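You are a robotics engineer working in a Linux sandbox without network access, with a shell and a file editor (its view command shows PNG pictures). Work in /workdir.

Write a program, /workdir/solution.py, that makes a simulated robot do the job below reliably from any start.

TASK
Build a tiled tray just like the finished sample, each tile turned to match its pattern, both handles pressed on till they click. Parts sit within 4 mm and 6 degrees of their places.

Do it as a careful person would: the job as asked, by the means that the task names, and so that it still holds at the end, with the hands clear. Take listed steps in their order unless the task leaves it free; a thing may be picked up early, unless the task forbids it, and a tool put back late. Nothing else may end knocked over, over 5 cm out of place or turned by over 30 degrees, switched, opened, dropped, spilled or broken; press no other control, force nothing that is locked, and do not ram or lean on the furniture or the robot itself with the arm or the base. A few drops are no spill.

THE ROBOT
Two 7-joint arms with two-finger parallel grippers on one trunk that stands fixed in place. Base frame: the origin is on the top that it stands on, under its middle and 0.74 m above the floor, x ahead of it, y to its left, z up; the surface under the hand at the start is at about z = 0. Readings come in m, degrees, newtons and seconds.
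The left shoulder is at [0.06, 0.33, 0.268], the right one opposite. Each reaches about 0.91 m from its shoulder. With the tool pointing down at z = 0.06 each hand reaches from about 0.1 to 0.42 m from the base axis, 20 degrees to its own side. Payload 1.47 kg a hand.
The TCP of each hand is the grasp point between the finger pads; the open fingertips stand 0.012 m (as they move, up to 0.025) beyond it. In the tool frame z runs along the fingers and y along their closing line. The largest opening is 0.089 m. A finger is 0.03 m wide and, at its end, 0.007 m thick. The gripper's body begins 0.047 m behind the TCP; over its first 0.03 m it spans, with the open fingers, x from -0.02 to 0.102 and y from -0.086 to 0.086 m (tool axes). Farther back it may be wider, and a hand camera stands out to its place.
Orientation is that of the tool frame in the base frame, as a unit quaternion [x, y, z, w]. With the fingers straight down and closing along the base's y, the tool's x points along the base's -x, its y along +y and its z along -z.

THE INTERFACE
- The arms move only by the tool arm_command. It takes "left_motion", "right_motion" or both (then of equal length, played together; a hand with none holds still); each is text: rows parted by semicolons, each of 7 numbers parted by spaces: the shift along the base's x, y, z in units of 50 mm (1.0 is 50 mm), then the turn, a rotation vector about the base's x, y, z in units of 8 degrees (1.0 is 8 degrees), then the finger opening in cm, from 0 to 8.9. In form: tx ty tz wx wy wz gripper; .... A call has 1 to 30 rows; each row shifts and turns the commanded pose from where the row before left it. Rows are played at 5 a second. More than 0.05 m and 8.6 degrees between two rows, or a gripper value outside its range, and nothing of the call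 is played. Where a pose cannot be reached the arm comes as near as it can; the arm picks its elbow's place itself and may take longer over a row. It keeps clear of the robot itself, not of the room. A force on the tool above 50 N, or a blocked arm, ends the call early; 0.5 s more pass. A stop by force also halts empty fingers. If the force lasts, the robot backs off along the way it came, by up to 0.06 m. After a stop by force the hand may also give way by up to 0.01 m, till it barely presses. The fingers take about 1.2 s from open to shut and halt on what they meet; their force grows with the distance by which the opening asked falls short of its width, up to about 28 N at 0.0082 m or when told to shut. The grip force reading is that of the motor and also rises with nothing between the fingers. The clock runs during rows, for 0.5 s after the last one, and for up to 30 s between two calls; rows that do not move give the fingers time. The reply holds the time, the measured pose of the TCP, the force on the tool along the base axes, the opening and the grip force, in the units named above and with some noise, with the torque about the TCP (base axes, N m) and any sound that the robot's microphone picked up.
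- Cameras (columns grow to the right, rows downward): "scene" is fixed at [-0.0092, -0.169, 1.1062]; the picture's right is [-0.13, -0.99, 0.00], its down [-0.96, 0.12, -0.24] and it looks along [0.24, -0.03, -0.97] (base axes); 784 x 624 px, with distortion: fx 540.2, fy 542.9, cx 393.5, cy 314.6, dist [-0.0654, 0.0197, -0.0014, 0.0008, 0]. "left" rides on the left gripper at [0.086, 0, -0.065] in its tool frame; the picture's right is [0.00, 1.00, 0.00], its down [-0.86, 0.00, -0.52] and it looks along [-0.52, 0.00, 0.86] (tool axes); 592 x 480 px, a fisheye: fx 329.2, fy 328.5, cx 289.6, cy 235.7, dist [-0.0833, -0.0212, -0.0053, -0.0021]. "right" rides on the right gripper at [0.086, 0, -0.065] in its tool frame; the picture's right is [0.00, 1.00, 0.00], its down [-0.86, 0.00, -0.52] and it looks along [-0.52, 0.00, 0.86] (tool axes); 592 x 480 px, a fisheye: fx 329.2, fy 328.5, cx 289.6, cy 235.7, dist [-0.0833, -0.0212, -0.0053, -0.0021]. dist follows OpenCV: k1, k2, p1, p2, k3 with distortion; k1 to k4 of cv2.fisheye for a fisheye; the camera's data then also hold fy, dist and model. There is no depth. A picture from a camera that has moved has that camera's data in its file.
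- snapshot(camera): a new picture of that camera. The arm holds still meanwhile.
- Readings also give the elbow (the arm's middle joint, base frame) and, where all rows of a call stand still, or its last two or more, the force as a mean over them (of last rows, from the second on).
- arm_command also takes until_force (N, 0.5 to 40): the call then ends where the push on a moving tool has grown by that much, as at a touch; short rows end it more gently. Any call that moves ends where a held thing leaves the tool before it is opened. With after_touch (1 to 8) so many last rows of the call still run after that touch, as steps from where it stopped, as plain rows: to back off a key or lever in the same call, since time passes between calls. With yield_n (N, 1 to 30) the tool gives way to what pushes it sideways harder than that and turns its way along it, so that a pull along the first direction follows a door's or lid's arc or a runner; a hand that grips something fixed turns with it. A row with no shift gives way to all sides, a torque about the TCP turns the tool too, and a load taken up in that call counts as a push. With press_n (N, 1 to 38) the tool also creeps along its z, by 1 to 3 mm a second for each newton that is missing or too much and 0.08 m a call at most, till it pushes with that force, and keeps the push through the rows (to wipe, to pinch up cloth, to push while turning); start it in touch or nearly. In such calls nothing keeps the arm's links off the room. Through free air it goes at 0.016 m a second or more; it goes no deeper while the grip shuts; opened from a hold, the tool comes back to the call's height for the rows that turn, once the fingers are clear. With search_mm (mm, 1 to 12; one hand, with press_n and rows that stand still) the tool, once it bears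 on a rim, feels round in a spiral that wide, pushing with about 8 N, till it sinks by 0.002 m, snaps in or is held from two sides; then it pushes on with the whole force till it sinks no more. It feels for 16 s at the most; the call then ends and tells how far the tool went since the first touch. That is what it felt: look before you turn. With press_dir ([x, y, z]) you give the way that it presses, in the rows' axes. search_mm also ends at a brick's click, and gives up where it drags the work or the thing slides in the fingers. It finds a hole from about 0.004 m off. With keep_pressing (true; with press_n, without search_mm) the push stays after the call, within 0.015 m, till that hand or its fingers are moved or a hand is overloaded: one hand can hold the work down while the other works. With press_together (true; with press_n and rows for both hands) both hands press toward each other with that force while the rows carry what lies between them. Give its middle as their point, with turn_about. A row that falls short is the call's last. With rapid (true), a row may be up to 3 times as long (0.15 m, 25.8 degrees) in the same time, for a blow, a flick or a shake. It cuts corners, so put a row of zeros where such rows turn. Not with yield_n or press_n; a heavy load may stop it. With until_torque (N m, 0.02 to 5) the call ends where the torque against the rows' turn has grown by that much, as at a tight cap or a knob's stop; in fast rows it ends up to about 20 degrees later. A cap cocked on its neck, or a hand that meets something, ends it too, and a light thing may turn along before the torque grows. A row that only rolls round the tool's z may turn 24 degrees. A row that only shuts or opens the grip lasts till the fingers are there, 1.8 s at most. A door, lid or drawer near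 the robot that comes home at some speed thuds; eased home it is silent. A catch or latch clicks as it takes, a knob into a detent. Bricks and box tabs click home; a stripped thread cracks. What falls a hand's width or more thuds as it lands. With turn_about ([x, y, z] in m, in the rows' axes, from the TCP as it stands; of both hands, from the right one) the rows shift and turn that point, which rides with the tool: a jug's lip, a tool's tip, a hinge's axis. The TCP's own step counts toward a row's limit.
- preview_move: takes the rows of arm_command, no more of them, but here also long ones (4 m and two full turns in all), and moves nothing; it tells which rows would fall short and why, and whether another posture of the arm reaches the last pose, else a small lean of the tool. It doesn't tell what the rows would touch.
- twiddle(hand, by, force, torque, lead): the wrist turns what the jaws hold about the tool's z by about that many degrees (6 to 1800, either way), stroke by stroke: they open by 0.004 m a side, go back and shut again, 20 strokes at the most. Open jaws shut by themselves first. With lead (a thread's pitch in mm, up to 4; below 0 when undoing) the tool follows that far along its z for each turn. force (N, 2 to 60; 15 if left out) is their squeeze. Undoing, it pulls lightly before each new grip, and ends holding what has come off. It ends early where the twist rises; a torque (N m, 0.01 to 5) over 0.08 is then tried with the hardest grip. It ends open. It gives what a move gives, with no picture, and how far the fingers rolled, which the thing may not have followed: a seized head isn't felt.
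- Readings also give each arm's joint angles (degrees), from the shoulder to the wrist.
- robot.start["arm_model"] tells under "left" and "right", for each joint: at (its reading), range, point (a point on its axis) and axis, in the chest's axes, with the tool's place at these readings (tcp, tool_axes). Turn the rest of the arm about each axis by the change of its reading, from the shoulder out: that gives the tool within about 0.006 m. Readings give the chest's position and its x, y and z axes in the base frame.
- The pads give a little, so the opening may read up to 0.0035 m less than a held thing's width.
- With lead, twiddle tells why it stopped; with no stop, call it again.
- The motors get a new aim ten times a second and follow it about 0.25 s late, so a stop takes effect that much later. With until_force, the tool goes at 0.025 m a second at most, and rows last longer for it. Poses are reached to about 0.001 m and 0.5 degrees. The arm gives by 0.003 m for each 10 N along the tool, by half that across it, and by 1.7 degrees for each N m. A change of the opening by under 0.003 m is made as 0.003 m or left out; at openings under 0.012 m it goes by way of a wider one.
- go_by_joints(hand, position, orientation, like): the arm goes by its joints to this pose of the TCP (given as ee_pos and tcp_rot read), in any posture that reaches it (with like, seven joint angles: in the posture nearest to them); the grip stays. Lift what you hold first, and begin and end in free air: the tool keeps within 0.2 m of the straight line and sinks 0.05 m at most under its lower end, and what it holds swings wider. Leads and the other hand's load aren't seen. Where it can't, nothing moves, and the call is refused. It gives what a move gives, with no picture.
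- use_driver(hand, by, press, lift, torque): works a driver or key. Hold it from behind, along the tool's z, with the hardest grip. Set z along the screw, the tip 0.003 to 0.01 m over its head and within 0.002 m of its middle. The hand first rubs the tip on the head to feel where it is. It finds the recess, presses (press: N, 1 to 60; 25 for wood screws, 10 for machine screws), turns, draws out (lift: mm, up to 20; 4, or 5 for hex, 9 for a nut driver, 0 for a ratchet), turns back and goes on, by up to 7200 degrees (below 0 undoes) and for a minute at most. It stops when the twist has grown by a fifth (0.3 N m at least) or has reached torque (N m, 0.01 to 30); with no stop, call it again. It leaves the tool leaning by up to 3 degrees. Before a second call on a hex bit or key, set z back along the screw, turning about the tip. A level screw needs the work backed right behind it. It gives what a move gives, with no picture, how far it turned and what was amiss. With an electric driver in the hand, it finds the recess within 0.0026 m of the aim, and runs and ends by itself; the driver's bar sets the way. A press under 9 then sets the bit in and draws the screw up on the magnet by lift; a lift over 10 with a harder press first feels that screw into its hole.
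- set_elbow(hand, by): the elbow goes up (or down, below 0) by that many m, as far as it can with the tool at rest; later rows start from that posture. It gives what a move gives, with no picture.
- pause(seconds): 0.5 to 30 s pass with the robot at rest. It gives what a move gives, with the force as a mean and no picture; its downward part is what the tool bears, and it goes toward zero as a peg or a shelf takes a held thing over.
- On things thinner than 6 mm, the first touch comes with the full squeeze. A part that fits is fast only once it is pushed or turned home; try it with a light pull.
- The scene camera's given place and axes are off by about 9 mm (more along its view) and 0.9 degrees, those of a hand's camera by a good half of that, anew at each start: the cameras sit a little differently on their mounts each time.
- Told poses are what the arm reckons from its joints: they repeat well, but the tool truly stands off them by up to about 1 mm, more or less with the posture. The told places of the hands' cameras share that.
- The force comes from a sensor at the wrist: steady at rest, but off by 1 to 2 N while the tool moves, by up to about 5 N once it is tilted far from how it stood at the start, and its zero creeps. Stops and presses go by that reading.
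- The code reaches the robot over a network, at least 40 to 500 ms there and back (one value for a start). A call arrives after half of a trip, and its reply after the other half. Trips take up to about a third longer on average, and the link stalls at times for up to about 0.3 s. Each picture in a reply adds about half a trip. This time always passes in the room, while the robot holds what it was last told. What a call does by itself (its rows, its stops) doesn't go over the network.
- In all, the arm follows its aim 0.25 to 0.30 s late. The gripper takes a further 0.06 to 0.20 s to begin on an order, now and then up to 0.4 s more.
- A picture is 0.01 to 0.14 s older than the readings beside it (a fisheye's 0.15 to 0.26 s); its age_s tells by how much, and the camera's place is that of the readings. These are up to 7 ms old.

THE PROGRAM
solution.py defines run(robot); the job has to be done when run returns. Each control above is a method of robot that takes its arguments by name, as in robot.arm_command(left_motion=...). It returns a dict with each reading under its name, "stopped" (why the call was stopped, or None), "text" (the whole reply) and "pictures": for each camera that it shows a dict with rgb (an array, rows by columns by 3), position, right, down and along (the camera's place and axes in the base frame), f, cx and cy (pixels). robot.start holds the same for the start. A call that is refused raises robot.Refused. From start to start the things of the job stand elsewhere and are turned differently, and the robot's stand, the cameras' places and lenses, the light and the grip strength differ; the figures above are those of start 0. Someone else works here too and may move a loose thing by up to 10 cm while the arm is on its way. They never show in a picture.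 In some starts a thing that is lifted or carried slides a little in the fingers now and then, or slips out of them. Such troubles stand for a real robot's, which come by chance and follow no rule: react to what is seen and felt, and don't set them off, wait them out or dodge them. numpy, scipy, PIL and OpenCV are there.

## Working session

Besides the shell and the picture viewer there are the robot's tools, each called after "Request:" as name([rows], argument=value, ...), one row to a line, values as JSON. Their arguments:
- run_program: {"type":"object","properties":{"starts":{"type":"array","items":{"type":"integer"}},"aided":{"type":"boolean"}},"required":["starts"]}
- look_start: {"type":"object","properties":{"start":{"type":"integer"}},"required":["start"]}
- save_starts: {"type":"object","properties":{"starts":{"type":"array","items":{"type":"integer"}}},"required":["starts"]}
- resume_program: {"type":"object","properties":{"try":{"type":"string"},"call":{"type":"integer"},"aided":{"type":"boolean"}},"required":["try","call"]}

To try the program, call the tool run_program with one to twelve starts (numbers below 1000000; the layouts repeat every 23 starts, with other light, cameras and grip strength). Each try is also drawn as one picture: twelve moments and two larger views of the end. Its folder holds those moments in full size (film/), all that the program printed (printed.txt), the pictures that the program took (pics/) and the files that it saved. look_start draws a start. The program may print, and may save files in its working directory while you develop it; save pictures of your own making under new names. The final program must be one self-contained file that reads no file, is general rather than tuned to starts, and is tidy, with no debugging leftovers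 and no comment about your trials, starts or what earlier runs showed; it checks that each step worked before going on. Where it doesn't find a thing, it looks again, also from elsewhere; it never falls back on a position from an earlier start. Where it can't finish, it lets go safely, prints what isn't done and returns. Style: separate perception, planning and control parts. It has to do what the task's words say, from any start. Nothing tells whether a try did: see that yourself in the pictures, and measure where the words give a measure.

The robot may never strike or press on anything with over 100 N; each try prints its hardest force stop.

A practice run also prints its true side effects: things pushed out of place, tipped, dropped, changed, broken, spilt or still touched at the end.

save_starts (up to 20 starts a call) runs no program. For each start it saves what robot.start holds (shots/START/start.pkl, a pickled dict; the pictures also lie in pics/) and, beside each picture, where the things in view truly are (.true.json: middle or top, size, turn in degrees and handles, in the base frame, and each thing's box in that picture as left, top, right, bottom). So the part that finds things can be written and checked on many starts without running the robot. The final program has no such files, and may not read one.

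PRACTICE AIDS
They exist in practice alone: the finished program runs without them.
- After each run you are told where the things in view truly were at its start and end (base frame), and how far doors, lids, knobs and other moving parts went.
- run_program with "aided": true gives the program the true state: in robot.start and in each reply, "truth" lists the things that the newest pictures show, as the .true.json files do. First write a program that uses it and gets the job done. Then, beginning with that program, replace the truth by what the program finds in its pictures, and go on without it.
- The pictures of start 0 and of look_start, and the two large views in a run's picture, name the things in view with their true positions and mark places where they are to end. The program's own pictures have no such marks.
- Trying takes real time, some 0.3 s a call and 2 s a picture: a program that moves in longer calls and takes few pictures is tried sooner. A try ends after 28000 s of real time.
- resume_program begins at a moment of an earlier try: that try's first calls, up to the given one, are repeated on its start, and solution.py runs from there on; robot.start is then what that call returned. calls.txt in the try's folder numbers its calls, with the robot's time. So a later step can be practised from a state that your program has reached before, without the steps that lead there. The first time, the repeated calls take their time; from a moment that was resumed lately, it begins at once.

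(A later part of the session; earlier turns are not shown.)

```bash
cd /workdir && cat src/e_plan.py
```

```text
# ======================================================================================
# Planning: the tray, the grips and free places
# ======================================================================================

LIFT = 0.055            # parts are carried this far above their places
TILE_PITCH = 0.0505     # along the finished tray
SPACED_PITCH = 0.064    # leaves room for the fingers between the tiles of a row
ROW_PITCH = 0.0512


def raised(placement, height):
    return shift(z=height) @ placement


class Slot:
    """A place for one part, in the frame of the tray's bottom. The part is first set down at its start."""

    def __init__(self, kind, place, start=None):
        self.kind, self.place, self.part = kind, place, None
        self.start = place if start is None else start

    def holds(self, placement):
        """Whether a part with that pose sits here, or on the way here from the start."""
        nearest = self.place.copy()
        nearest[0, 3] = np.clip(placement[0, 3], *sorted((self.start[0, 3], self.place[0, 3])))
        off = min(norm(apply(nearest @ half_turn, self.kind.corners) - apply(placement, self.kind.corners)).max()
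                  for half_turn in symmetries(self.kind))
        return off < (9 if self.kind is HANDLE else 5.5) * MM


def symmetries(kind):
    return [np.eye(4)] if kind in TILES else [np.eye(4), turn(Z, np.pi)]


def tile_slot(column, row):
    """The sample's pattern: blue borders face outward, and the two halves of the flower face each other."""
    if row and abs(column) > 1:
        kind, yaw = CORNER, np.arctan2(row, np.sign(column)) - np.pi / 4
    elif row or abs(column) > 1:
        kind, yaw = BORDER, np.arctan2(row, 0 if row else column)
    else:
        kind, yaw = FLOWER, np.arctan2(0, -column)
    return Slot(kind, *(flat_pose(column * pitch, row * ROW_PITCH, 9 * MM, yaw) for pitch in (TILE_PITCH, SPACED_PITCH)))


class Tray:
    """The tray's bottom and the slots on it."""

    def __init__(self, bottom):
        self.bottom = bottom
        self.long_rails = [Slot(LONG_RAIL, shift(0, side * 84.5 * MM, 10 * MM)) for side in (1, -1)]
        self.short_rails, self.handles = ([Slot(kind, flat_pose(side * 109.5 * MM, 0, height, np.pi / 2)) for side in (1, -1)]
                                          for kind, height in ((SHORT_RAIL, 10 * MM), (HANDLE, 60 * MM)))
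        self.rows = [[tile_slot(column, row) for column in (-1.5, -0.5, 0.5, 1.5)] for row in (1, -1, 0)]
        self.tiles = [slot for row in self.rows for slot in row]
        self.slots = self.long_rails + self.tiles + self.short_rails + self.handles

    def parts(self):
        return [self.bottom] + [slot.part for slot in self.slots if slot.part]

    def woodwork(self):
        return [part for part in self.parts() if "wood" in part.kind.colour]

    def move(self, change):
        for part in self.parts():
            part.pose = change @ part.pose

    def local(self, part):
        return inverse(self.bottom.pose) @ part.pose

    def row_end(self, row, outward):
        """How far a row's tiles reach toward one end of the tray."""
        return max((outward * apply(self.local(slot.part), slot.kind.corners)[:, 0]).max() for slot in row)

    def column(self, placement):
        """The slots in the three rows that are level with a tile's start."""
        return [min(row, key=lambda slot: abs(slot.start[0, 3] - placement[0, 3])) for row in self.rows]

    def crowding(self, slot):
        """The tiles of its row that leave no room for the fingers at a slot's start."""
        row = next(row for row in self.rows if slot in row)
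        return [other for other in row if other.part
                and abs(apply(self.local(other.part), other.kind.corners)[:, 0] - slot.start[0, 3]).min() < 36 * MM]

    def gap_for(self, slot):
        """The room that the outer rows leave for a tile of the middle row."""
        return sum(abs(apply(self.local(other.part), other.kind.corners)[:, 1]).min() for other in self.column(slot.start)[:2])


class Grip:
    """A way to hold a part: the tool's pose in the part's frame, and the width between the fingers."""

    def __init__(self, roll, yaw, pitch, along, tip_height, width, cost):
        self.pose = turn(X, roll) @ turn(Z, yaw) @ tool_pose((along, 0, tip_height), 0, pitch) @ shift(z=-fingertip(width))
        self.width, self.cost, self.roll, self.along = width, cost, roll, along


SLANTS = (0, 14 * DEG, 24 * DEG)    # a slanting hand reaches nearer to its base and farther from it


@functools.lru_cache(None)
def grips_of(kind, slant):
    """Families of grips; in each, the same grip from deep to shallow.

    Rails and handles are best held with one end right under the camera, where it can be measured.
    """
    pitches = {slant, -slant}
    if kind in (*TILES, UPTURNED):
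        top, rolls = kind.corners[:, 2].max(), (0, np.pi) if kind is UPTURNED else (0,)
        return [[Grip(roll, yaw, pitch, 0, top - depth * MM, kind.width, (7.5 - depth) / 2) for depth in (7.5, 6, 4.5, 3)]
                for roll, yaw, pitch in itertools.product(rolls, np.arange(4) * np.pi / 2, pitches)]
    best, families = 0.092 - kind.length / 2, []
    rolls = np.array([0, 90, -90, 180] + [95, -95, 83, -83, 107, -107, 30, -30, 60, -60] * (kind is HANDLE)) * DEG
    for roll, yaw, pitch, aside in itertools.product(rolls, (0, np.pi), pitches, (0, -0.016, -0.032, -0.06, 0.016, 0.032, 0.06)):
        cost, upright = 40 * abs(aside), abs(np.sin(roll)) < 0.1
        if kind is not HANDLE:
            width, height = (kind.width, kind.height) if upright else (kind.height, kind.width)
            families.append([Grip(roll, yaw, pitch, best + aside, height / 2 - depth * MM, width, cost + (14 - depth) / 20)
                             for depth in (14, 8.5)])
        elif upright or abs(aside) < 0.04:
            along = np.clip(best + aside, -0.05, 0.05)
            families.append([Grip(roll, yaw, pitch, along, -depth * MM, 11 * MM, cost + (9 - depth) / 3)
                             for depth in (9, 6, 4.3, 3)])
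    return families


def squared(held):
    """A part in the tool frame as the shut fingers leave it: midway between them and square to them."""
    side = held.pose[:3, abs(held.pose[1, :3]).argmax()]
    placement = pose(rotvec=unit(np.cross(side * np.sign(side[1]), Y)) * np.arccos(min(abs(side[1]), 1))) @ held.pose
    placement[:3, 3] = held.pose[:3, 3] * (1, 0, 1)
    return Part(held.kind, placement)


def part_spheres(part):
    """Small spheres along a part's edges, for checking the way on which it is carried."""
    points = [apply(part.pose @ solid.frame, np.array(list(itertools.product(
        *(np.linspace(-half, half, int(half / 0.025) + 2) if half > 0.0075 else [0] for half in solid.half)))))
        for solid in part.kind.solids]
    return np.c_[np.vstack(points), np.full(sum(map(len, points)), 0.005)]


def suits_mounting(kind, grip):
    return kind in TILES or (grip.roll == 0 and kind.length / 2 + grip.along < 0.1)


def tool_tilt(tool):
    return np.pi - tilt_of(tool)


def finger_room(tool, openings, boxes):
    """How far the fingers' ends stay from some boxes and from the bench."""
    spheres = moved_spheres(tool, np.vstack([finger_spheres(opening) for opening in openings]))
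    return (np.minimum(box_gaps(spheres[:, :3], *boxes).min(-1), spheres[:, 2]) - spheres[:, 3]).min()


def slacks_of(kind):
    """How much wider than a part the fingers may open, the safest first. A handle can be mistaken for its shadow."""
    return (0.026, 0.012, 0.007) if kind is HANDLE else (0.012, 0.007)


def pick_options(part, slant, slacks, grip_costs, others):
    """Ways to come down on a part with room for the fingers; grip_costs gives None for grips of no use."""
    boxes, options = boxes_of([other for other in others if other is not part]), []
    for family in grips_of(part.kind, slant):
        tilt = tool_tilt(part.pose @ family[0].pose)
        if tilt > 28 * DEG:
            continue
        for grip, slack in itertools.product(family, slacks):
            tool = part.pose @ grip.pose
            if finger_room(tool, (grip.width, grip.width + slack), boxes) > 0 and grip_costs(grip) is not None:
                cramped = finger_room(raised(tool, 2 * MM), (grip.width + slack + 0.006,), boxes) < 0
                cost = grip.cost + grip_costs(grip) + 0.8 * (slack < 0.01) + cramped + 4 * tilt
                options.append(Reach([raised(tool, LIFT), tool], cost, part=part, grip=grip, opening=grip.width + slack,
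                                     spare=gap_between(grip.pose, family[-1].pose)[0]))
                break
    return options


def over_the_tray(tray, tool):
    """A tool pose shifted till its camera looks out over the tray's edges: from outside, shadows blur them."""
    camera = inverse(tray.bottom.pose) @ tool @ NOMINAL_MOUNT
    ahead = abs(np.cross(camera[:3, 0], Z))[:2]
    inside = np.array([BOARD.length, BOARD.width]) / 2 - 0.04 + 0.028 * ahead
    step = np.clip(camera[:2, 3], -inside, inside) - camera[:2, 3]
    return shift(*tray.bottom.pose[:3, :2] @ step) @ tool


def mount_options(tray, slot, held, width, others, room):
    """Ways to lower a held part, given with its pose in the tool frame, into a slot with that much room for the fingers.

    They begin with lookouts: a rail or a handle shows best beside the tray, and the tray from above it.
    """
    beside = shift(*0.035 * tray.bottom.pose[:3, :3] @ unit(slot.place[:3, 3] * (1, 1, 0)))
    options = []
    for half_turn in symmetries(slot.kind):
        place = slot.start @ half_turn
        tool = tray.bottom.pose @ place @ inverse(held.pose)
        across = slot.kind in TILES and abs(tool[:3, 1] @ tray.bottom.pose[:3, 0]) < 0.9
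        if not across and finger_room(tool, (width, width + 0.006), boxes_of(others)) > room:
            above = raised(tool, LIFT)
            way = [over_the_tray(tray, above), above, tool]
            options.append(Reach(way, 0.0 if slot.kind in TILES else 1.5, place=place))
            if slot.kind not in TILES:
                options.append(Reach([beside @ above, *way], place=place))
    return options


class Pins:
    """Tool poses for a held rail or handle over its two pins, given the pose in which it is to sit on them.

    End 0 is the one under the camera, and x points toward it. An offset (x, y of end 0, y of end 1) and
    two heights say where the holes are, counted from the tops of their pins.
    """

    def __init__(self, seat, held):
        self.span, self.mouth, self.length = {LONG_RAIL: (0.219, -0.01, PIN_TOP), SHORT_RAIL: (0.169, 0.0, PIN_TOP - 0.01),
                                              HANDLE: (0.169, -0.04, PIN_TOP - 0.02)}[held.kind]
        hole = turn(Z, np.pi * (held.pose[0, 0] < 0)) @ shift(self.span / 2, 0, self.mouth)
        self.top, self.in_hole = seat @ hole @ shift(z=self.length), inverse(held.pose @ hole)

    def tool(self, offset, heights):
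        near, far = np.c_[[offset[0]] * 2, offset[1:], heights]
        return self.top @ pose(near, np.cross(X, near - far) / self.span) @ self.in_hole

    def hole(self, tool, end):
        """Where one hole is for a pose of the tool."""
        along = end * self.span * X
        return apply(inverse(self.top) @ tool @ inverse(self.in_hole), -along) + along

    def correct(self, near, far):
        """Takes it that the holes were level with the pins' tops when they seemed to be at these heights."""
        self.in_hole = pose((near - self.mouth) * Z, Y * (far - near) / self.span) @ shift(z=self.mouth) @ self.in_hole

    def levers(self):
        """How far each hole lies ahead of the fingers."""
        return np.array([0, -self.span]) - self.in_hole[0, 3]

    def pivot(self, end, height):
        """Takes it that the part has turned between the fingers, so that one hole meets its pin at that height."""
        self.correct(*height * self.levers() / self.levers()[end])


class PinSearch:
    """Weighted guesses at the offset for which the holes truly line up with the pins. Each dip narrows them down."""

    PLAY = 0.95 * MM

    def __init__(self, kind, chance):
        too_short, spread = (1.4, 0.85) if kind is HANDLE else (0.6, 0.65)    # the end seems so to the camera above it
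        x, y, skew = chance.standard_t(4, (3, 4000)) * [[spread], [0.55], [0.75]]
        self.chance, self.guesses, self.weights = chance, np.c_[x - too_short, y, y + skew] * MM, np.ones(len(x))

    def takes(self, spots, end):
        """For each guess, how likely a hole at some spots is to take its pin."""
        off = norm(spots[..., None, :] - self.guesses[:, [0, 1 + end]])
        return 0.5 + 0.5 * np.tanh((self.PLAY - off) / (0.3 * MM))

    def likeliest(self, end):
        """The best offset to try for one end; the far one is tried with the near one on its pin."""
        offsets = self.chance.choice(self.guesses, 300, p=self.weights / self.weights.sum())
        if end == 0:
            offsets[:, 2] = offsets[:, 1]
        chances = np.prod([self.takes(offsets[:, [0, 1 + each]], each) for each in range(end + 1)], 0)
        return offsets[np.argmax(chances @ self.weights)]

    def note(self, spot, end, sank):
        chances = self.takes(spot, end)
        self.weights *= 0.002 + chances if sank else (1.03, 1.15)[end] - chances

    def middle(self):
        return np.average(self.guesses, 0, self.weights)


def spiral(count):
    """Offsets in a plane that spread evenly outward from zero, each about 1.8 from its neighbours."""
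    steps = np.arange(count)
    return np.sqrt(steps)[:, None] * np.c_[np.cos(2.4 * steps), np.sin(2.4 * steps)]


PASSING_SLACK = 0.02


def hands_apart(a, b, width):
    """Whether two hands can be on one part at once, with these poses in its frame."""
    hand = np.vstack([hand_spheres(width + PASSING_SLACK), finger_spheres(width + PASSING_SLACK)])
    return sphere_gaps(apply(a, hand[:, :3]), hand[:, 3], apply(b, hand[:, :3]), hand[:, 3]) > 0.008


def passing_options(held, grips, leftward, rack):
    """Ways to hold a part out in the air so that the other hand can take it with one of some grips."""
    giving, options = inverse(held.pose), []
    for grip, end in itertools.product(grips, (1, -1)):
        across = unit((giving - grip.pose)[:3, 2] * (0, 1, 1)) * (1 if leftward else -1)
        level = np.eye(4)
        level[:3, :3] = end * X, across, np.cross(end * X, across)
        flatness = (level @ (giving + grip.pose))[2, 2] / 2
        if flatness > 0.1 or not hands_apart(giving, grip.pose, grip.width):
            continue
        for y, z in itertools.product((-0.1, -0.05, 0, 0.05), (0.11, 0.14, 0.17, 0.22)):
            meeting = shift(0.36, y, z) @ level
            given, taken = meeting @ giving, meeting @ grip.pose
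            cost = grip.cost + flatness + 10 * z + 3 * abs(y) + 10 * max(y - rack.pose[1, 3], 0)
            options.append(Reach([given, given @ shift(z=-0.08)], cost, grip=grip, taking=[taken @ shift(z=-0.08), taken]))
    return options


def set_down_options(held, width, base, area, others, bottom):
    """Ways to leave a held part on a free bit of the bench round an arm's base, with the hand nearly upright."""
    lies = [Part(held.kind, turn(X, roll)).resting() for roll in (*rolls_of(held.kind), np.pi)]
    tool = min((lie.pose @ inverse(held.pose) for lie in lies), key=tool_tilt)
    hand = moved_spheres(tool, np.vstack([hand_spheres(width + 0.008), finger_spheres(width), finger_spheres(width + 0.008)]))
    tool = raised(tool, max(0.8 * MM - (hand[:, 2] - hand[:, 3]).min(), 0))
    spine = np.linspace(-1, 1, 9)[:, None] * X * held.kind.length / 2
    boxes, tray_box, options = boxes_of(others), boxes_of([bottom]), []
    for place in grid(*(np.arange(low, high, 0.045) for low, high in area.T)).reshape(-1, 3):
        radius, heading = norm(place - base), angle_about(Z, X, place - base)
        for yaw in np.arange(8 if 0.27 < radius < 0.75 and norm(place) > 0.2 else 0) * np.pi / 4:
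            spot = flat_pose(*place, heading + yaw)
            points = apply(spot, spine)
            room = min(box_gaps(points, *boxes).min(), (points[:, :2] - area[0]).min(), (area[1] - points[:, :2]).min())
            if room > held.kind.width / 2 + 0.035:
                cost = 3 * abs(radius - 0.38) + 20 * max(0.09 - room, 0) + 20 * max(0.12 - box_gaps(points, *tray_box).min(), 0)
                options.append(Reach([raised(spot @ tool, LIFT), spot @ tool], cost, spot=spot))
    return options


WORKING_POINTS = grid((-0.135, -0.07, 0, 0.07, 0.135), (-0.085, -0.04, 0.04, 0.085)).reshape(-1, 3)
TRAY_COVER = grid(np.linspace(-0.1175, 0.1175, 13), np.linspace(-0.0925, 0.0925, 11)).reshape(-1, 3)


def cramping(points, fixtures):
    """By how much the hand lacks room when it works at some points, for each leading index."""
    points = points * (1, 1, 0)
    lacks = [0.072 - box_gaps(points + height * Z, *boxes_of(fixtures)).min(-1) for height in (0.07, 0.11)]
    lacks += [0.18 - norm(points)] + [0.225 - norm(points - (0.06, y, 0)) for y in (0.33, -0.33)]
    return np.maximum(np.max(lacks, axis=(0, -1)), 0)


def freeing_shifts(part, others, fixtures, area):
    """Shifts over free ground after which a part has room for the fingers, with their costs; the best first."""
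    boxes, core, found = boxes_of(others + fixtures), core_of(part), []
    least_gap = min(box_gaps(core, *boxes).min(), 2.5 * MM) - 0.5 * MM
    for way in rotate(rotations(Z, np.arange(0, 360, 15) * DEG), X):
        for length in np.array([4, 8, 12, 16, 20, 26, 32, 40, 50]) * MM:
            moved = Part(part.kind, shift(*length * way) @ part.pose)
            middle = moved.pose[:3, 3]
            if box_gaps(core + length * way, *boxes).min() < least_gap or np.min((middle[:2] - area) * [[1], [-1]]) < 0.03:
                break
            costs = [pick.cost for pick in pick_options(moved, 0, slacks_of(part.kind), lambda grip: 0.0, others)]
            found += [(min(costs) + 20 * length + 100 * cramping(middle[None], fixtures), length * way)] if costs else []
    return sorted(found, key=lambda entry: entry[0])


def drag_options(part, others, fixtures, area):
    """Ways to draw a part to a freer place, with the shut fingertips on its top."""
    others, options = [other for other in others if other is not part], []
    top = np.append(part.pose[:2, 3], apply(part.pose, part.kind.plain[0].corners)[:, 2].max())
    for (cost, step), yaw, pitch in itertools.product(
            freeing_shifts(part, others, fixtures, area)[:5], np.arange(8) * np.pi / 4, np.union1d(SLANTS, np.negative(SLANTS))):
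        start = tool_pose(top + 0.015 * abs(np.sin(pitch)) * Z, yaw, pitch) @ shift(z=-fingertip(0))
        end = shift(*step) @ start
        if min(finger_room(tool, (0,), boxes_of(others)) for tool in (start, end)) > 0:
            options.append(Reach([raised(start, LIFT), start, end], cost + 8 * abs(pitch), part=part, step=step))
    return options


def in_the_way(placements, part, margin):
    """Whether a part is within a margin of the tray's bottom at any of some poses."""
    points = np.vstack([apply(placement, TRAY_COVER) for placement in placements])
    heights = part.corners()[:, 2]
    return min(box_gaps(points * (1, 1, 0) + height * Z, *boxes_of([part])).min()
               for height in np.linspace(heights.min(), heights.max(), 4)) < margin


def roomier_place(bottom, fixtures, rack, loose):
    """A pose nearby to slide the tray's bottom to and the loose parts in its way; None if it would not be worth it."""
    steps = np.array(list(itertools.product(np.arange(-9, 10) * 0.01, np.arange(-8, 9) * 0.015, np.arange(-8, 9) * 9 * DEG)))
    goals = np.array([shift(x, y) @ bottom.pose @ turn(Z, yaw) for x, y, yaw in steps])
    lacks = cramping(rotate(goals[:, None, :3, :3], WORKING_POINTS) + goals[:, None, :3, 3], fixtures)
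    costs = 12 * lacks + norm(steps[:, :2]) + 0.12 * abs(steps[:, 2])
    best, least = None, costs[len(costs) // 2] - 0.06
    for index in np.argsort(costs):
        if costs[index] >= least:
            break
        way = [blend(bottom.pose, goals[index], share) for share in (0.25, 0.5, 0.75, 1)]
        if not in_the_way(way, rack, 0.006) and not in_the_way(way[-1:], rack, 0.025):
            blockers = [part for part in loose if in_the_way(way, part, 0.008)]
            if costs[index] + 0.04 * len(blockers) < least:
                best, least = (goals[index], blockers), costs[index] + 0.04 * len(blockers)
    return best
```

```bash
cd /workdir && cat src/h_build.py
```

```text
# ======================================================================================
# Control: the steps of the job
# ======================================================================================

FINGER_THICKNESS = 7 * MM
ROW_END = 99 * MM       # where the outer edge of a row is pushed to
HANDLE_PRESSES = [(0, 30), (0, 40), (0, None), (0.045, 40), (-0.045, 40), (0, None)]    # place along the bar, force in N
MAX_STEPS = 120
MAX_SETBACKS = 18       # in a row, with no part mounted in between


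class Builder:
    def __init__(self, cell):
        self.cell, self.chance = cell, cell.chance
        self.setbacks = 0       # since a part was last mounted
        self.failed_slides = 0
        self.stalls = []        # hands and the poses that they did not get down to
        self.clicked, self.pressed = [], []

    def hands_for(self, kind):
        """The hands to try, the one nearer to the rack first for tiles."""
        cell = self.cell
        return [cell.left, cell.right] if kind in TILES and cell.rack.pose[1, 3] > 0.15 else [cell.right, cell.left]

    def ranked(self, options):
        """Some ways, the best first; after setbacks, chance has a say so that the same one is not tried again and again."""
        for option in options:
            option.cost += self.chance.uniform(0, 0.6 * min(self.setbacks, 5))
        return sorted(options, key=lambda option: option.cost)

    def plan(self, hand, options, opening):
        return self.cell.plan(hand, self.ranked(options), opening) if options else None

    def ready_fingertips(self, hands, options, complaint):
        """Brings the first of some hands that has a way for its shut fingers to the start of that way. Gives both."""
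        for hand in hands:
            reach = self.plan(hand, options, 0)
            if reach:
                self.cell.use(hand)
                hand.open_to(0)
                self.cell.travel_to(hand, reach.posture)
                return hand, reach
        raise Trouble(complaint)

    # ---- taking and leaving

    def has_stalled(self, hand, goal):
        return any(np.less(gap_between(goal, failed), (6 * MM, 6 * DEG)).all() for whose, failed in self.stalls if whose is hand)

    def plan_pick(self, parts, grip_costs=lambda hand, grip: 0.0):
        """The hand that can best take one of some parts, and its way; None if there is none."""
        slacks = slacks_of(parts[0].kind)
        for slant, widest in itertools.product(SLANTS, range(len(slacks))):
            plans = []
            for rank, hand in enumerate(self.hands_for(parts[0].kind)):
                options = [option for part in parts for option in pick_options(
                    part, slant, slacks[widest:], functools.partial(grip_costs, hand), self.cell.parts())
                    if not self.has_stalled(hand, option.poses[1])]
                reach = self.plan(hand, options, max((option.opening for option in options), default=0))
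                plans += [(reach.cost + 2 * rank, hand, reach)] if reach else []
            if plans:
                return min(plans, key=lambda plan: plan[0])[1:]
        return None

    def come_down(self, hand, goal, spare=0.0):
        """Lowers the empty fingers to a goal or, if they meet something, to no more than a spare distance above it."""
        hand.move(raised(goal, LIFT - 0.012), raised(goal, 0.022))
        for step in (4 * MM, 2 * MM):
            hand.feel(goal, step, 3)
            if gap_between(hand.tool, goal)[0] < 2 * MM:
                return
        if gap_between(hand.tool, goal)[0] > spare + MM:
            self.stalls.append((hand, goal))
            raise Trouble("the fingers do not get all the way down")
        hand.rise(MM)

    def pick(self, hand, reach):
        cell, part = self.cell, reach.part
        cell.use(hand)
        hand.open_to(reach.opening)
        cell.travel_to(hand, reach.posture)
        views = [hand.look()]
        seen, match = fit_loose(views, part, cell.scenery())
        if match < good_match(part.kind):
            seen, match = fit_loose([cell.look_at(hand, part.pose[:3, 3], 0.2, views)], part, cell.scenery())
            if match < good_match(part.kind):
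                raise Trouble(f"a {part.kind.name} is no longer where it was")
            cell.travel_to(hand, reach.posture)
        part.pose = seen.pose
        self.come_down(hand, part.pose @ reach.grip.pose, reach.spare)
        cell.take_away(part)
        hand.grasp(part, reach.grip.width)
        hand.rise(LIFT)

    def set_down(self, hand, taker, reserved=()):
        """Leaves the held part on a free bit of the bench, where a hand will easily take it."""
        cell = self.cell
        cell.make_way_for(hand)
        others = [*cell.scenery(), *reserved]
        options = set_down_options(hand.held, hand.held_width, taker.arm.base, cell.area, others, cell.tray.bottom)
        options.sort(key=lambda option: option.cost + 3 * norm(option.spot[:2, 3] - hand.tool[:2, 3]))
        batches = (options[first:first + 60] for first in range(0, len(options), 60))
        reach = next(filter(None, (self.plan(hand, batch, hand.held_width + 0.008) for batch in batches)), None)
        if reach is None:
            raise Trouble(f"no free place for a {hand.held.kind.name}")
        cell.travel_to(hand, reach.posture)
        hand.move(raised(reach.poses[1], 0.025))
        hand.feel(raised(reach.poses[1], -MM), 3 * MM, 5)
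        cell.loose.append(hand.release(0.008))
        hand.move(hand.aim @ shift(z=-0.02), reach.poses[0])

    def drag_free(self, parts):
        """Draws one of some parts that no hand can grip to where one can."""
        cell, kind = self.cell, parts[0].kind
        options = [option for part in parts for option in drag_options(part, cell.parts(), cell.fixtures, cell.area)]
        hand, reach = self.ready_fingertips(self.hands_for(kind), options, f"no hand can get at a {kind.name}")
        hand.move(raised(reach.poses[1], 0.012))
        if hand.feel(raised(reach.poses[1], -0.008), 1.5 * MM, 3) < MM:
            raise Trouble(f"a {kind.name} is not under the fingertips")
        bearing = shift(*-hand.arm.give(hand.posture, 6 * Z)) @ hand.aim
        hand.play([bearing, shift(*reach.step) @ bearing], 2 * MM)
        hand.rise(LIFT)
        reach.part.pose = shift(*reach.step) @ reach.part.pose

    def pick_anyhow(self, parts):
        """Takes one of some parts with any hand and grip or, if none can be got at, a part beside them. Gives the hand."""
        cell = self.cell
        movable = cell.loose + [slot.part for slot in cell.tray.tiles if slot.part]
        beside = [other for other in movable if other not in parts
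                  and box_gaps(part_spheres(other)[:, :3], *boxes_of(parts)).min() < 0.03]
        plan = self.plan_pick(parts) or (beside and self.plan_pick(beside))
        if not plan:
            self.stalls = []
            self.drag_free(parts)
            plan = self.plan_pick(parts)
        if not plan:
            raise Trouble(f"no hand can take a {parts[0].kind.name}")
        hand, reach = plan
        self.pick(hand, reach)
        cell.measure_held(hand, hand.look())
        return hand

    def shift_aside(self, parts, reserved=()):
        """Moves one of some parts out of the way."""
        hand = self.pick_anyhow(parts)
        self.set_down(hand, self.hands_for(hand.held.kind)[0], reserved)

    def pass_on(self, giver, grips):
        """Hands the held part over in the air to the other hand, which takes it with one of some grips."""
        cell, taker, kind = self.cell, self.cell.other(giver), giver.held.kind
        for option in self.ranked(passing_options(giver.held, grips, giver is cell.right, cell.rack)):
            giving = cell.plan(giver, [option])
            taking = giving and best_reach(
                Obstacles(taker.arm, cell.fixtures, cell.parts(), giver.arm.spheres(giving.posture, np.zeros((0, 4)))[:2]),
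                [Reach(option.taking)], hand_spheres(option.grip.width + PASSING_SLACK), taker.posture, WIDE_MARGINS)
            if taking:
                break
        else:
            raise Trouble(f"a {kind.name} cannot be passed from hand to hand")
        cell.active = None
        cell.travel_to(giver, giving.posture)
        taker.open_to(option.grip.width + PASSING_SLACK)
        cell.travel_to(taker, taking.posture)
        try:
            part = Part(kind, giver.tool @ giver.held.pose)
            if taker.feel(part.pose @ option.grip.pose, 5 * MM, 6) > 4 * MM:
                raise Trouble("the fingers met something on their way to the other hand")
            taker.grasp(part, option.grip.width)
        finally:
            leaver = giver if taker.held else taker
            leaver.held = None
            leaver.open_to(leaver.width + PASSING_SLACK)
            leaver.move(leaver.aim @ shift(z=-0.08), step=0.01)
        cell.make_way_for(taker)

    def turn_upright(self, hand, grips):
        """Gets one of some grips on a held bar that lay on its side or its back, by way of the other hand."""
        held = hand.held
        between = [family[0] for family in grips_of(held.kind, 0) if abs(family[0].along) < 0.07
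                   and round(abs(family[0].roll) / DEG) in (90, 180)
                   and any(hands_apart(family[0].pose, grip.pose, grip.width) for grip in grips)]
        self.pass_on(hand, between)
        self.pass_on(self.cell.other(hand), grips)

    def turn_face_up(self, tiles):
        """Takes one of some upturned tiles by its back, has the other hand take it by its face, and sets it down."""
        hand = self.pick_anyhow(tiles)
        if hand.held.kind is UPTURNED:
            self.pass_on(hand, [family[0] for family in grips_of(UPTURNED, 0) if family[0].roll])
            hand = self.cell.other(hand)
        self.set_down(hand, self.hands_for(CORNER)[0])

    def slide_tray(self, goal):
        """Takes hold of a rail that sits on its pins and slides the tray over the bench."""
        cell, hand, tray = self.cell, self.cell.right, self.cell.tray
        self.failed_slides += 1
        cell.use(hand)
        options = [option for slot in tray.long_rails if slot.part for slant in SLANTS for option in pick_options(
            slot.part, slant, slacks_of(LONG_RAIL), lambda grip: 40 * abs(grip.along) - grip.cost, cell.parts())]
        for option in options:
            option.in_tray = inverse(tray.bottom.pose) @ option.poses[1]
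            arrival = goal @ option.in_tray
            option.poses = [over_the_tray(tray, option.poses[0]), *option.poses, arrival, raised(arrival, LIFT)]
        reach = self.plan(hand, options, 0.028)
        if reach is None:
            raise Trouble("the tray cannot be slid to a roomier place")
        hand.open_to(reach.opening)
        cell.travel_to(hand, reach.posture)
        cell.follow_tray(hand)
        self.come_down(hand, tray.bottom.pose @ reach.in_tray)
        hand.open_to(0.006)
        if not hand.grips(reach.grip.width):
            raise Trouble("the tray's rail is not between the fingers")
        start = hand.aim
        way = [blend(tray.bottom.pose, goal, share) @ inverse(tray.bottom.pose) @ start for share in (0.25, 0.5, 0.75, 1)]
        hand.play(way, 5 * MM, until_force=14)
        tray.move(hand.aim @ inverse(start))
        hand.open_to(0.022)
        hand.rise(LIFT)
        cell.follow_tray(hand, cell.look_at(hand, tray.bottom.pose[:3, 3], 0.22))
        self.failed_slides -= gap_between(tray.bottom.pose, goal)[0] < 0.01

    # ---- filling a slot

    def fill(self, slot):
        """Fetches a part and mounts it. One that cannot be mounted as it lies is turned upright or shifted to a better place."""
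        cell = self.cell
        parts = cell.loose_of(slot.kind)

        @functools.lru_cache(None)
        def mounting_cost(hand, grip):
            options = suits_mounting(slot.kind, grip) and mount_options(
                cell.tray, slot, Part(slot.kind, inverse(grip.pose)), grip.width, cell.parts(), 0.2 * MM)
            reach = options and best_reach(cell.obstacles(hand), options, hand_spheres(grip.width + 0.006))
            return reach.cost if reach else None

        plan = self.plan_pick(parts, mounting_cost)
        if plan:
            self.pick(*plan)
            return self.mount(plan[0], slot)
        for slant, hand in itertools.product(SLANTS, self.hands_for(slot.kind)):
            deepest = (next((grip for grip in family if mounting_cost(hand, grip) is not None), None)
                       for family in grips_of(slot.kind, slant))
            grips = list(filter(None, deepest))
            if not grips:
                continue
            holder = self.pick_anyhow(parts)
            if slot.kind in TILES or holder.held.kind is not slot.kind or holder.held.pose[2, 2] < -0.85:
                self.setbacks += 0.5
                return self.set_down(holder, hand)
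            self.turn_upright(holder, grips) if holder is hand else self.pass_on(holder, grips)
            return self.mount(hand, slot)
        raise Trouble(f"the place of a {slot.kind.name} cannot be reached")

    def mount(self, hand, slot):
        cell = self.cell
        for _ in range(3):      # a part that has slid in the fingers calls for a new plan
            options = mount_options(cell.tray, slot, hand.held, hand.held_width, cell.parts(), -MM)
            reach = self.plan(hand, options, hand.held_width + 0.006)
            if reach is None:
                raise Trouble(f"the {slot.kind.name} cannot be brought to its place")
            cell.travel_to(hand, reach.posture)
            if self.take_bearings(hand, reach.poses[:-2]) < 8 * MM:
                break
        else:
            raise Trouble(f"the {slot.kind.name} does not stay put in the fingers")
        self.lay_tile(hand, reach.place, reach.poses[:-2]) if slot.kind in TILES else self.slip_on_pins(hand, reach.place)
        hand.release(0.006)
        slot.part = Part(slot.kind, cell.tray.bottom.pose @ slot.start)
        hand.rise(LIFT)
        hand.move(reach.poses[-3])
        views = [hand.look()]
        cell.follow_tray(hand, views[0])
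        slot.part = cell.part_in(slot, views) or cell.part_in(slot, [cell.look_at(hand, slot.part.pose[:3, 3], 0.2, views)])
        if slot.part is None:
            raise Trouble(f"the {slot.kind.name} does not sit in its place")
        self.setbacks = 0

    def take_bearings(self, hand, lookouts):
        """Measures the held part from the first lookout and the tray from the last. Tells how far the part has slid."""
        hand.move(lookouts[0])
        view = hand.look()
        slid = self.cell.check_held(hand, view)
        if len(lookouts) > 1:
            hand.move(lookouts[-1])
            view = hand.look()
        self.cell.follow_tray(hand, view)
        return slid

    def lay_tile(self, hand, place, lookouts):
        """Lowers a tile. One that belongs at a rail goes down a little way from it and is slid up to it."""
        tray = self.cell.tray
        side = np.sign(np.round(place[1, 3], 2))
        run_up = 0 if tray.column(place)[2].part else 3 * MM * side
        for spread in np.linspace(-0.4, 1.6, 8).clip(0) * MM:
            aside = shift(0, self.chance.uniform(-spread, spread) - run_up, 0.3 * MM)
            goal = tray.bottom.pose @ aside @ place @ inverse(hand.held.pose)
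            hand.move(raised(goal, LIFT - 0.012), raised(goal, 0.024))
            left = hand.feel(goal, 3 * MM, 3)
            if left < 6 * MM:
                if run_up:
                    clear = raised(goal, max(left, 0) + 0.8 * MM)
                    hand.play([clear, shift(*tray.bottom.pose[:3, 1] * (run_up + 1.2 * MM * side)) @ clear], 2 * MM)
                return
            hand.move(raised(goal, LIFT - 0.012))
            if self.take_bearings(hand, lookouts) > 14 * MM:
                break
        raise Trouble(f"the {hand.held.kind.name} does not go down into its place")

    def touch_pins(self, hand, pins):
        """Touches the tops of the pins beside the holes, since the camera cannot tell how high the part's ends hang."""
        def aim(*heights):
            return pins.tool(np.array([0, 5.5, 5.5]) * MM, np.array(heights) * MM)

        hand.move(raised(aim(0, 0), LIFT - pins.length - 0.008))
        for end, start, goal in ((0, (9, 26), (-8, 9)), (1, (5, 12), (5, -12))):
            hand.move(aim(*start), step=8 * MM)
            if not hand.play([aim(*goal)], 0.7 * MM, until_force=2):
                raise Trouble(f"the {hand.held.kind.name} finds no pin under it")
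            pins.correct(*np.eye(2)[end] * pins.hole(hand.tool, end)[2])
            hand.move(aim(*start), step=8 * MM)

    def dip(self, hand, pins, goal, end):
        """Lowers one end of the held part. Gives where its hole got to, and whether that went over the pin."""
        force, torque = np.clip(end * 0.27 / abs(pins.levers()[1]), 2, 3.2), hand.nodding_torque
        for _ in range(3):      # a stop above the pin's top or well below it comes from rubbing
            stopped = hand.play([goal], 0.7 * MM, until_force=force)
            hole = pins.hole(hand.tool, end)
            if not stopped or -3.5 * MM < hole[2] < 0.7 * MM:
                break
        borne_up = end == 1 and hand.nodding_torque - torque < -0.16
        return hole, hole[2] < -4.3 * MM and not borne_up

    def find_pin(self, hand, pins, search, end):
        """Dips one end of the held part at the likeliest place, again and again, till it sinks over its pin."""
        over, dipped = np.array([[(3.5, 12), (-6, 2.5)], [(-5, 2.5), (-7, -7)]])[end] * MM
        way_back = []
        for _ in range(16):
            offset = search.likeliest(end)
            hand.move(*way_back, pins.tool(offset, over), step=4 * MM)
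            if norm((hand.tool - pins.tool(offset, over))[:2, 3]) > 0.8 * MM:
                hand.move(pins.tool(offset, over))
            hole, sank = self.dip(hand, pins, pins.tool(offset, dipped), end)
            if hole[2] < 2 * MM:
                search.note(hole[:2], end, sank)
            if sank:
                return
            way_back = [pins.tool(offset, over)]
            pins.pivot(end, (0.3, 0.6)[end] * min(hole[2] + 0.6 * MM, MM))
        raise Trouble(f"the {hand.held.kind.name} does not find its pin")

    def slip_on_pins(self, hand, place):
        """Lowers a rail or a handle over two pins: first the end under the camera, then the other, then both."""
        pins, search = Pins(self.cell.tray.bottom.pose @ place, hand.held), PinSearch(hand.held.kind, self.chance)
        self.touch_pins(hand, pins)
        for end in (0, 1):
            self.find_pin(hand, pins, search, end)
        middle, left = search.middle(), pins.length - 9 * MM
        if hand.held.kind is SHORT_RAIL:    # its tongues have to pass the long rails' shoulders
            middle[1:] += 0.4 * MM * np.sign(place[0, 3] * self.cell.tray.bottom.pose[:3, 0] @ pins.top[:3, 1])
        for x, y in spiral(10) * 0.4 * MM:
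            seat = pins.tool(middle + (x, y, y), (-pins.length, -pins.length))
            hand.move(raised(seat, min(left + 2 * MM, pins.length - 5 * MM)), step=2 * MM)
            left = hand.feel(seat, 1.5 * MM, 2.5)
            if left < 3.5 * MM:
                return
        raise Trouble(f"the {hand.held.kind.name} does not go down on its pins")

    # ---- pushing tiles

    def measure_tiles(self):
        """Looks down on the tray and fits each tile in it."""
        cell, hand, views, unseen = self.cell, self.cell.right, [], self.cell.tray.tiles
        cell.use(hand)
        hand.open_to(WIDE_OPEN)
        while unseen and len(views) < 4:
            views.append(cell.look_at(hand, cell.tray.bottom.pose[:3, 3], 0.21, views))
            cell.follow_tray(hand, views[-1])
            fits = {slot: fit_part(views[-1:], slot.part, flat_doubt(4, 3), cell.scenery()) for slot in unseen}
            unseen = [slot for slot, (tile, match) in fits.items()
                      if match < GOOD_TILE_MATCH or not slot.holds(cell.tray.local(tile))]
            for slot in set(fits) - set(unseen):
                slot.part.pose = fits[slot][0].pose
        if unseen:
            raise Trouble("a tile in the tray is not where it was")

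    def push(self, start, ends):
        """Lowers the shut fingers into the tray and pushes with their backs toward some points, given in its frame.

        Gives where the fingers got to.
        """
        cell, tray = self.cell, self.cell.tray
        across = angle_about(Z, Y, np.append(np.subtract(ends[0], start), 0))

        def poses(yaw):
            first, *rest = (tray.bottom.pose @ tool_pose((*point, 2 * MM + fingertip(0)), yaw) for point in (start, *ends))
            return [over_the_tray(tray, raised(first, LIFT)), raised(first, LIFT), first, *rest, raised(rest[-1], LIFT)]

        options = [Reach(poses(yaw), yaw=yaw) for yaw in (across, across + np.pi)]
        hand, reach = self.ready_fingertips((cell.right, cell.left), options, "a tile that has to be pushed cannot be reached")
        cell.follow_tray(hand)
        first, *goals = poses(reach.yaw)[2:-1]
        self.come_down(hand, first)
        for goal in goals:
            hand.feel(goal, 3 * MM, 5)
        reached, clear = apply(inverse(tray.bottom.pose), hand.tool[:3, 3]), blend(hand.aim, first, 0.3)
        hand.move(clear, raised(clear, LIFT))
        return reached

    def push_apart(self, slot, neighbours):
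        """Pushes tiles on one side or on opposite sides of an empty slot back to their starts."""
        tray, ways = self.cell.tray, [unit((other.start - slot.start)[:3, 3]) for other in neighbours]
        ends = [other.start[:3, 3] - (0.023 + FINGER_THICKNESS) * way for other, way in zip(neighbours, ways)]
        self.push(slot.start[:2, 3], [end[:2] for end in ends])
        for other, way in zip(neighbours, ways):
            off = (tray.local(other.part) - other.start)[:3, 3]
            other.part.pose = tray.bottom.pose @ shift(*off - (off @ way) * way) @ other.start

    def widen_gap(self, slot):
        """Makes room for a tile along its row and, in the middle row, across it."""
        tray = self.cell.tray
        if tray.crowding(slot):
            self.push_apart(slot, tray.crowding(slot))
        if slot in tray.rows[2] and (tray.gap_for(slot) < 51.3 * MM or self.setbacks > 1):
            self.push_apart(slot, tray.column(slot.start)[:2])

    def push_row(self, row, outward):
        """Pushes the end of a row inward."""
        tray, y = self.cell.tray, row[0].place[1, 3]
        start, end = ((outward * (x + FINGER_THICKNESS), y) for x in (tray.row_end(row, outward) + 5 * MM, ROW_END))
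        front = outward * self.push(start, [end])[0] - FINGER_THICKNESS - 0.025
        for slot in sorted(row, key=lambda slot: -outward * slot.place[0, 3]):
            ahead = min(front - outward * tray.local(slot.part)[0, 3], 0)
            slot.part.pose = tray.bottom.pose @ shift(outward * ahead) @ tray.local(slot.part)
            front = outward * tray.local(slot.part)[0, 3] - 0.05

    def make_room(self, rail):
        """Pushes the rows of tiles out of a short rail's place."""
        tray, outward = self.cell.tray, np.sign(rail.place[0, 3])
        for _ in range(4):
            self.measure_tiles()
            rows = [row for row in tray.rows if tray.row_end(row, outward) > ROW_END + 1.8 * MM]
            if not rows:
                return
            for row in rows:
                self.push_row(row, outward)
        raise Trouble("the rows of tiles do not close up")

    # ---- pressing a handle on

    def press_handle(self, slot):
        """Presses on a handle with the shut fingers till it clicks: on its middle, harder each time, then toward its ends."""
        cell = self.cell

        def touch(along, yaw):
            return cell.tray.bottom.pose @ slot.place @ tool_pose((along, 0, 6.5 * MM + fingertip(0)), yaw)

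        above = {yaw: raised(touch(0, yaw), 0.03) for yaw in (np.pi / 2, -np.pi / 2)}
        options = [Reach([over_the_tray(cell.tray, tool), tool, touch(0, yaw)], yaw=yaw) for yaw, tool in above.items()]
        hand, reach = self.ready_fingertips((cell.right, cell.left), options, "a handle cannot be reached for pressing")
        cell.follow_tray(hand)
        hand.move(above[reach.yaw])
        hand.heard_click()
        self.pressed.append(slot)
        for along, force in HANDLE_PRESSES:
            hand.move(raised(touch(along, reach.yaw), 0.01), step=8 * MM)
            hand.press_down(touch(along, reach.yaw), force)
            self.clicked += [slot] if hand.heard_click() else []
            if slot in self.clicked and along == 0:
                break
        hand.move(above[reach.yaw])
        if slot not in self.clicked:
            raise Trouble("a handle does not click on")

    # ---- the whole job

    def advance(self):
        """Does the next thing that the tray needs. Tells whether there was one."""
        cell, tray = self.cell, self.cell.tray
        empty = [slot for slot in tray.slots if slot.part is None]
        if not empty:
            unpressed = [slot for slot in tray.handles if slot not in self.clicked and self.pressed.count(slot) < 3]
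            self.press_handle(min(unpressed, key=self.pressed.count)) if unpressed else self.measure_tiles()
            return bool(unpressed)
        rails = sorted((slot for slot in tray.long_rails if slot.part is None), key=lambda slot: cramping(
            apply(tray.bottom.pose @ slot.place, np.outer((-0.03, 0.03), X)), cell.fixtures))
        roomier = len(rails) < 2 and self.failed_slides < 3 and roomier_place(tray.bottom, cell.fixtures, cell.rack, cell.loose)
        strays = [part for part in cell.loose if in_the_way([tray.bottom.pose], part, 0.002 if roomier or rails else 0.024)]
        if strays:
            self.shift_aside(strays)
        elif roomier:
            goal, blockers = roomier
            way = [Part(BOARD, blend(tray.bottom.pose, goal, share)) for share in (0.25, 0.5, 0.75, 1)]
            self.shift_aside(blockers, way) if blockers else self.slide_tray(goal)
        elif rails:
            self.fill(rails[0])
        else:
            if empty[0] in tray.short_rails:
                self.make_room(empty[0])
            elif empty[0] in tray.tiles:
                self.widen_gap(empty[0])
            self.fill(empty[0])
        return True

    def free_hand(self, hand):
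        """Lifts a hand off whatever it is at, and sets down what it holds."""
        if hand.tool[2, 3] < 0.085 or (hand.tool[2, 3] < 0.13 and tool_tilt(hand.tool) < 30 * DEG):
            if not hand.held:
                hand.open_to(min(hand.width + 0.004, WIDE_OPEN))
            hand.rise(max(0.09 - hand.tool[2, 3], 0.015))
        if hand.held:
            self.set_down(hand, self.hands_for(hand.held.kind)[0])

    def recover(self):
        """Frees the hands and finds out how things stand."""
        for hand in self.cell.hands:
            self.free_hand(hand)
        if self.cell.tray is None:
            self.cell.find_rack()
        missing = self.cell.survey()
        on_top = [tile for tile in self.cell.loose_of(*TILES) if tile.pose[2, 3] > TILE_ON_RACK + 3 * MM]
        if self.cell.loose_of(UPTURNED):
            self.turn_face_up(self.cell.loose_of(UPTURNED))
        elif missing and on_top:        # it may hide another
            self.shift_aside(on_top)
        if missing:
            raise Trouble("could not see: " + ", ".join(missing))

    def build(self):
        """Works on till the tray is done, or till there have been too many steps or setbacks."""
        unsure = True
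        for _ in range(MAX_STEPS):
            try:
                if unsure:
                    self.recover()
                    unsure = False
                if not self.advance():
                    return
            except Exception as trouble:
                print("Setback:", trouble)
                unsure, self.setbacks = True, self.setbacks + 1
                if self.setbacks >= MAX_SETBACKS:
                    return

    def withdraw(self):
        """Leaves both hands empty and up out of the way."""
        for hand in self.cell.hands:
            for _ in range(3):
                try:
                    self.free_hand(hand)
                    self.cell.travel_to(hand, self.cell.parking_of(hand))
                    break
                except Trouble as trouble:
                    print("Setback:", trouble)

    def shortcomings(self):
        tray = self.cell.tray
        if tray is None:
            return ["the tray's bottom was not found, so nothing is built"]
        found = [f"a {slot.kind.name} is not mounted" for slot in tray.slots if not slot.part]
        found += ["a handle has not clicked on" for slot in tray.handles if slot.part and slot not in self.clicked]
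        for slot in tray.tiles:
            distance, angle = gap_between(tray.local(slot.part), slot.place) if slot.part else (0, 0)
            if distance > 4 * MM or angle > 6 * DEG:
                found.append(f"a {slot.kind.name} is {distance / MM:.0f} mm and {angle / DEG:.0f} degrees off its place")
        return found


def run(robot):
    builder = Builder(Cell(robot))
    builder.build()
    builder.withdraw()
    print("\n".join(f"Not done: {text}" for text in builder.shortcomings()) or "The tray is finished.")
```

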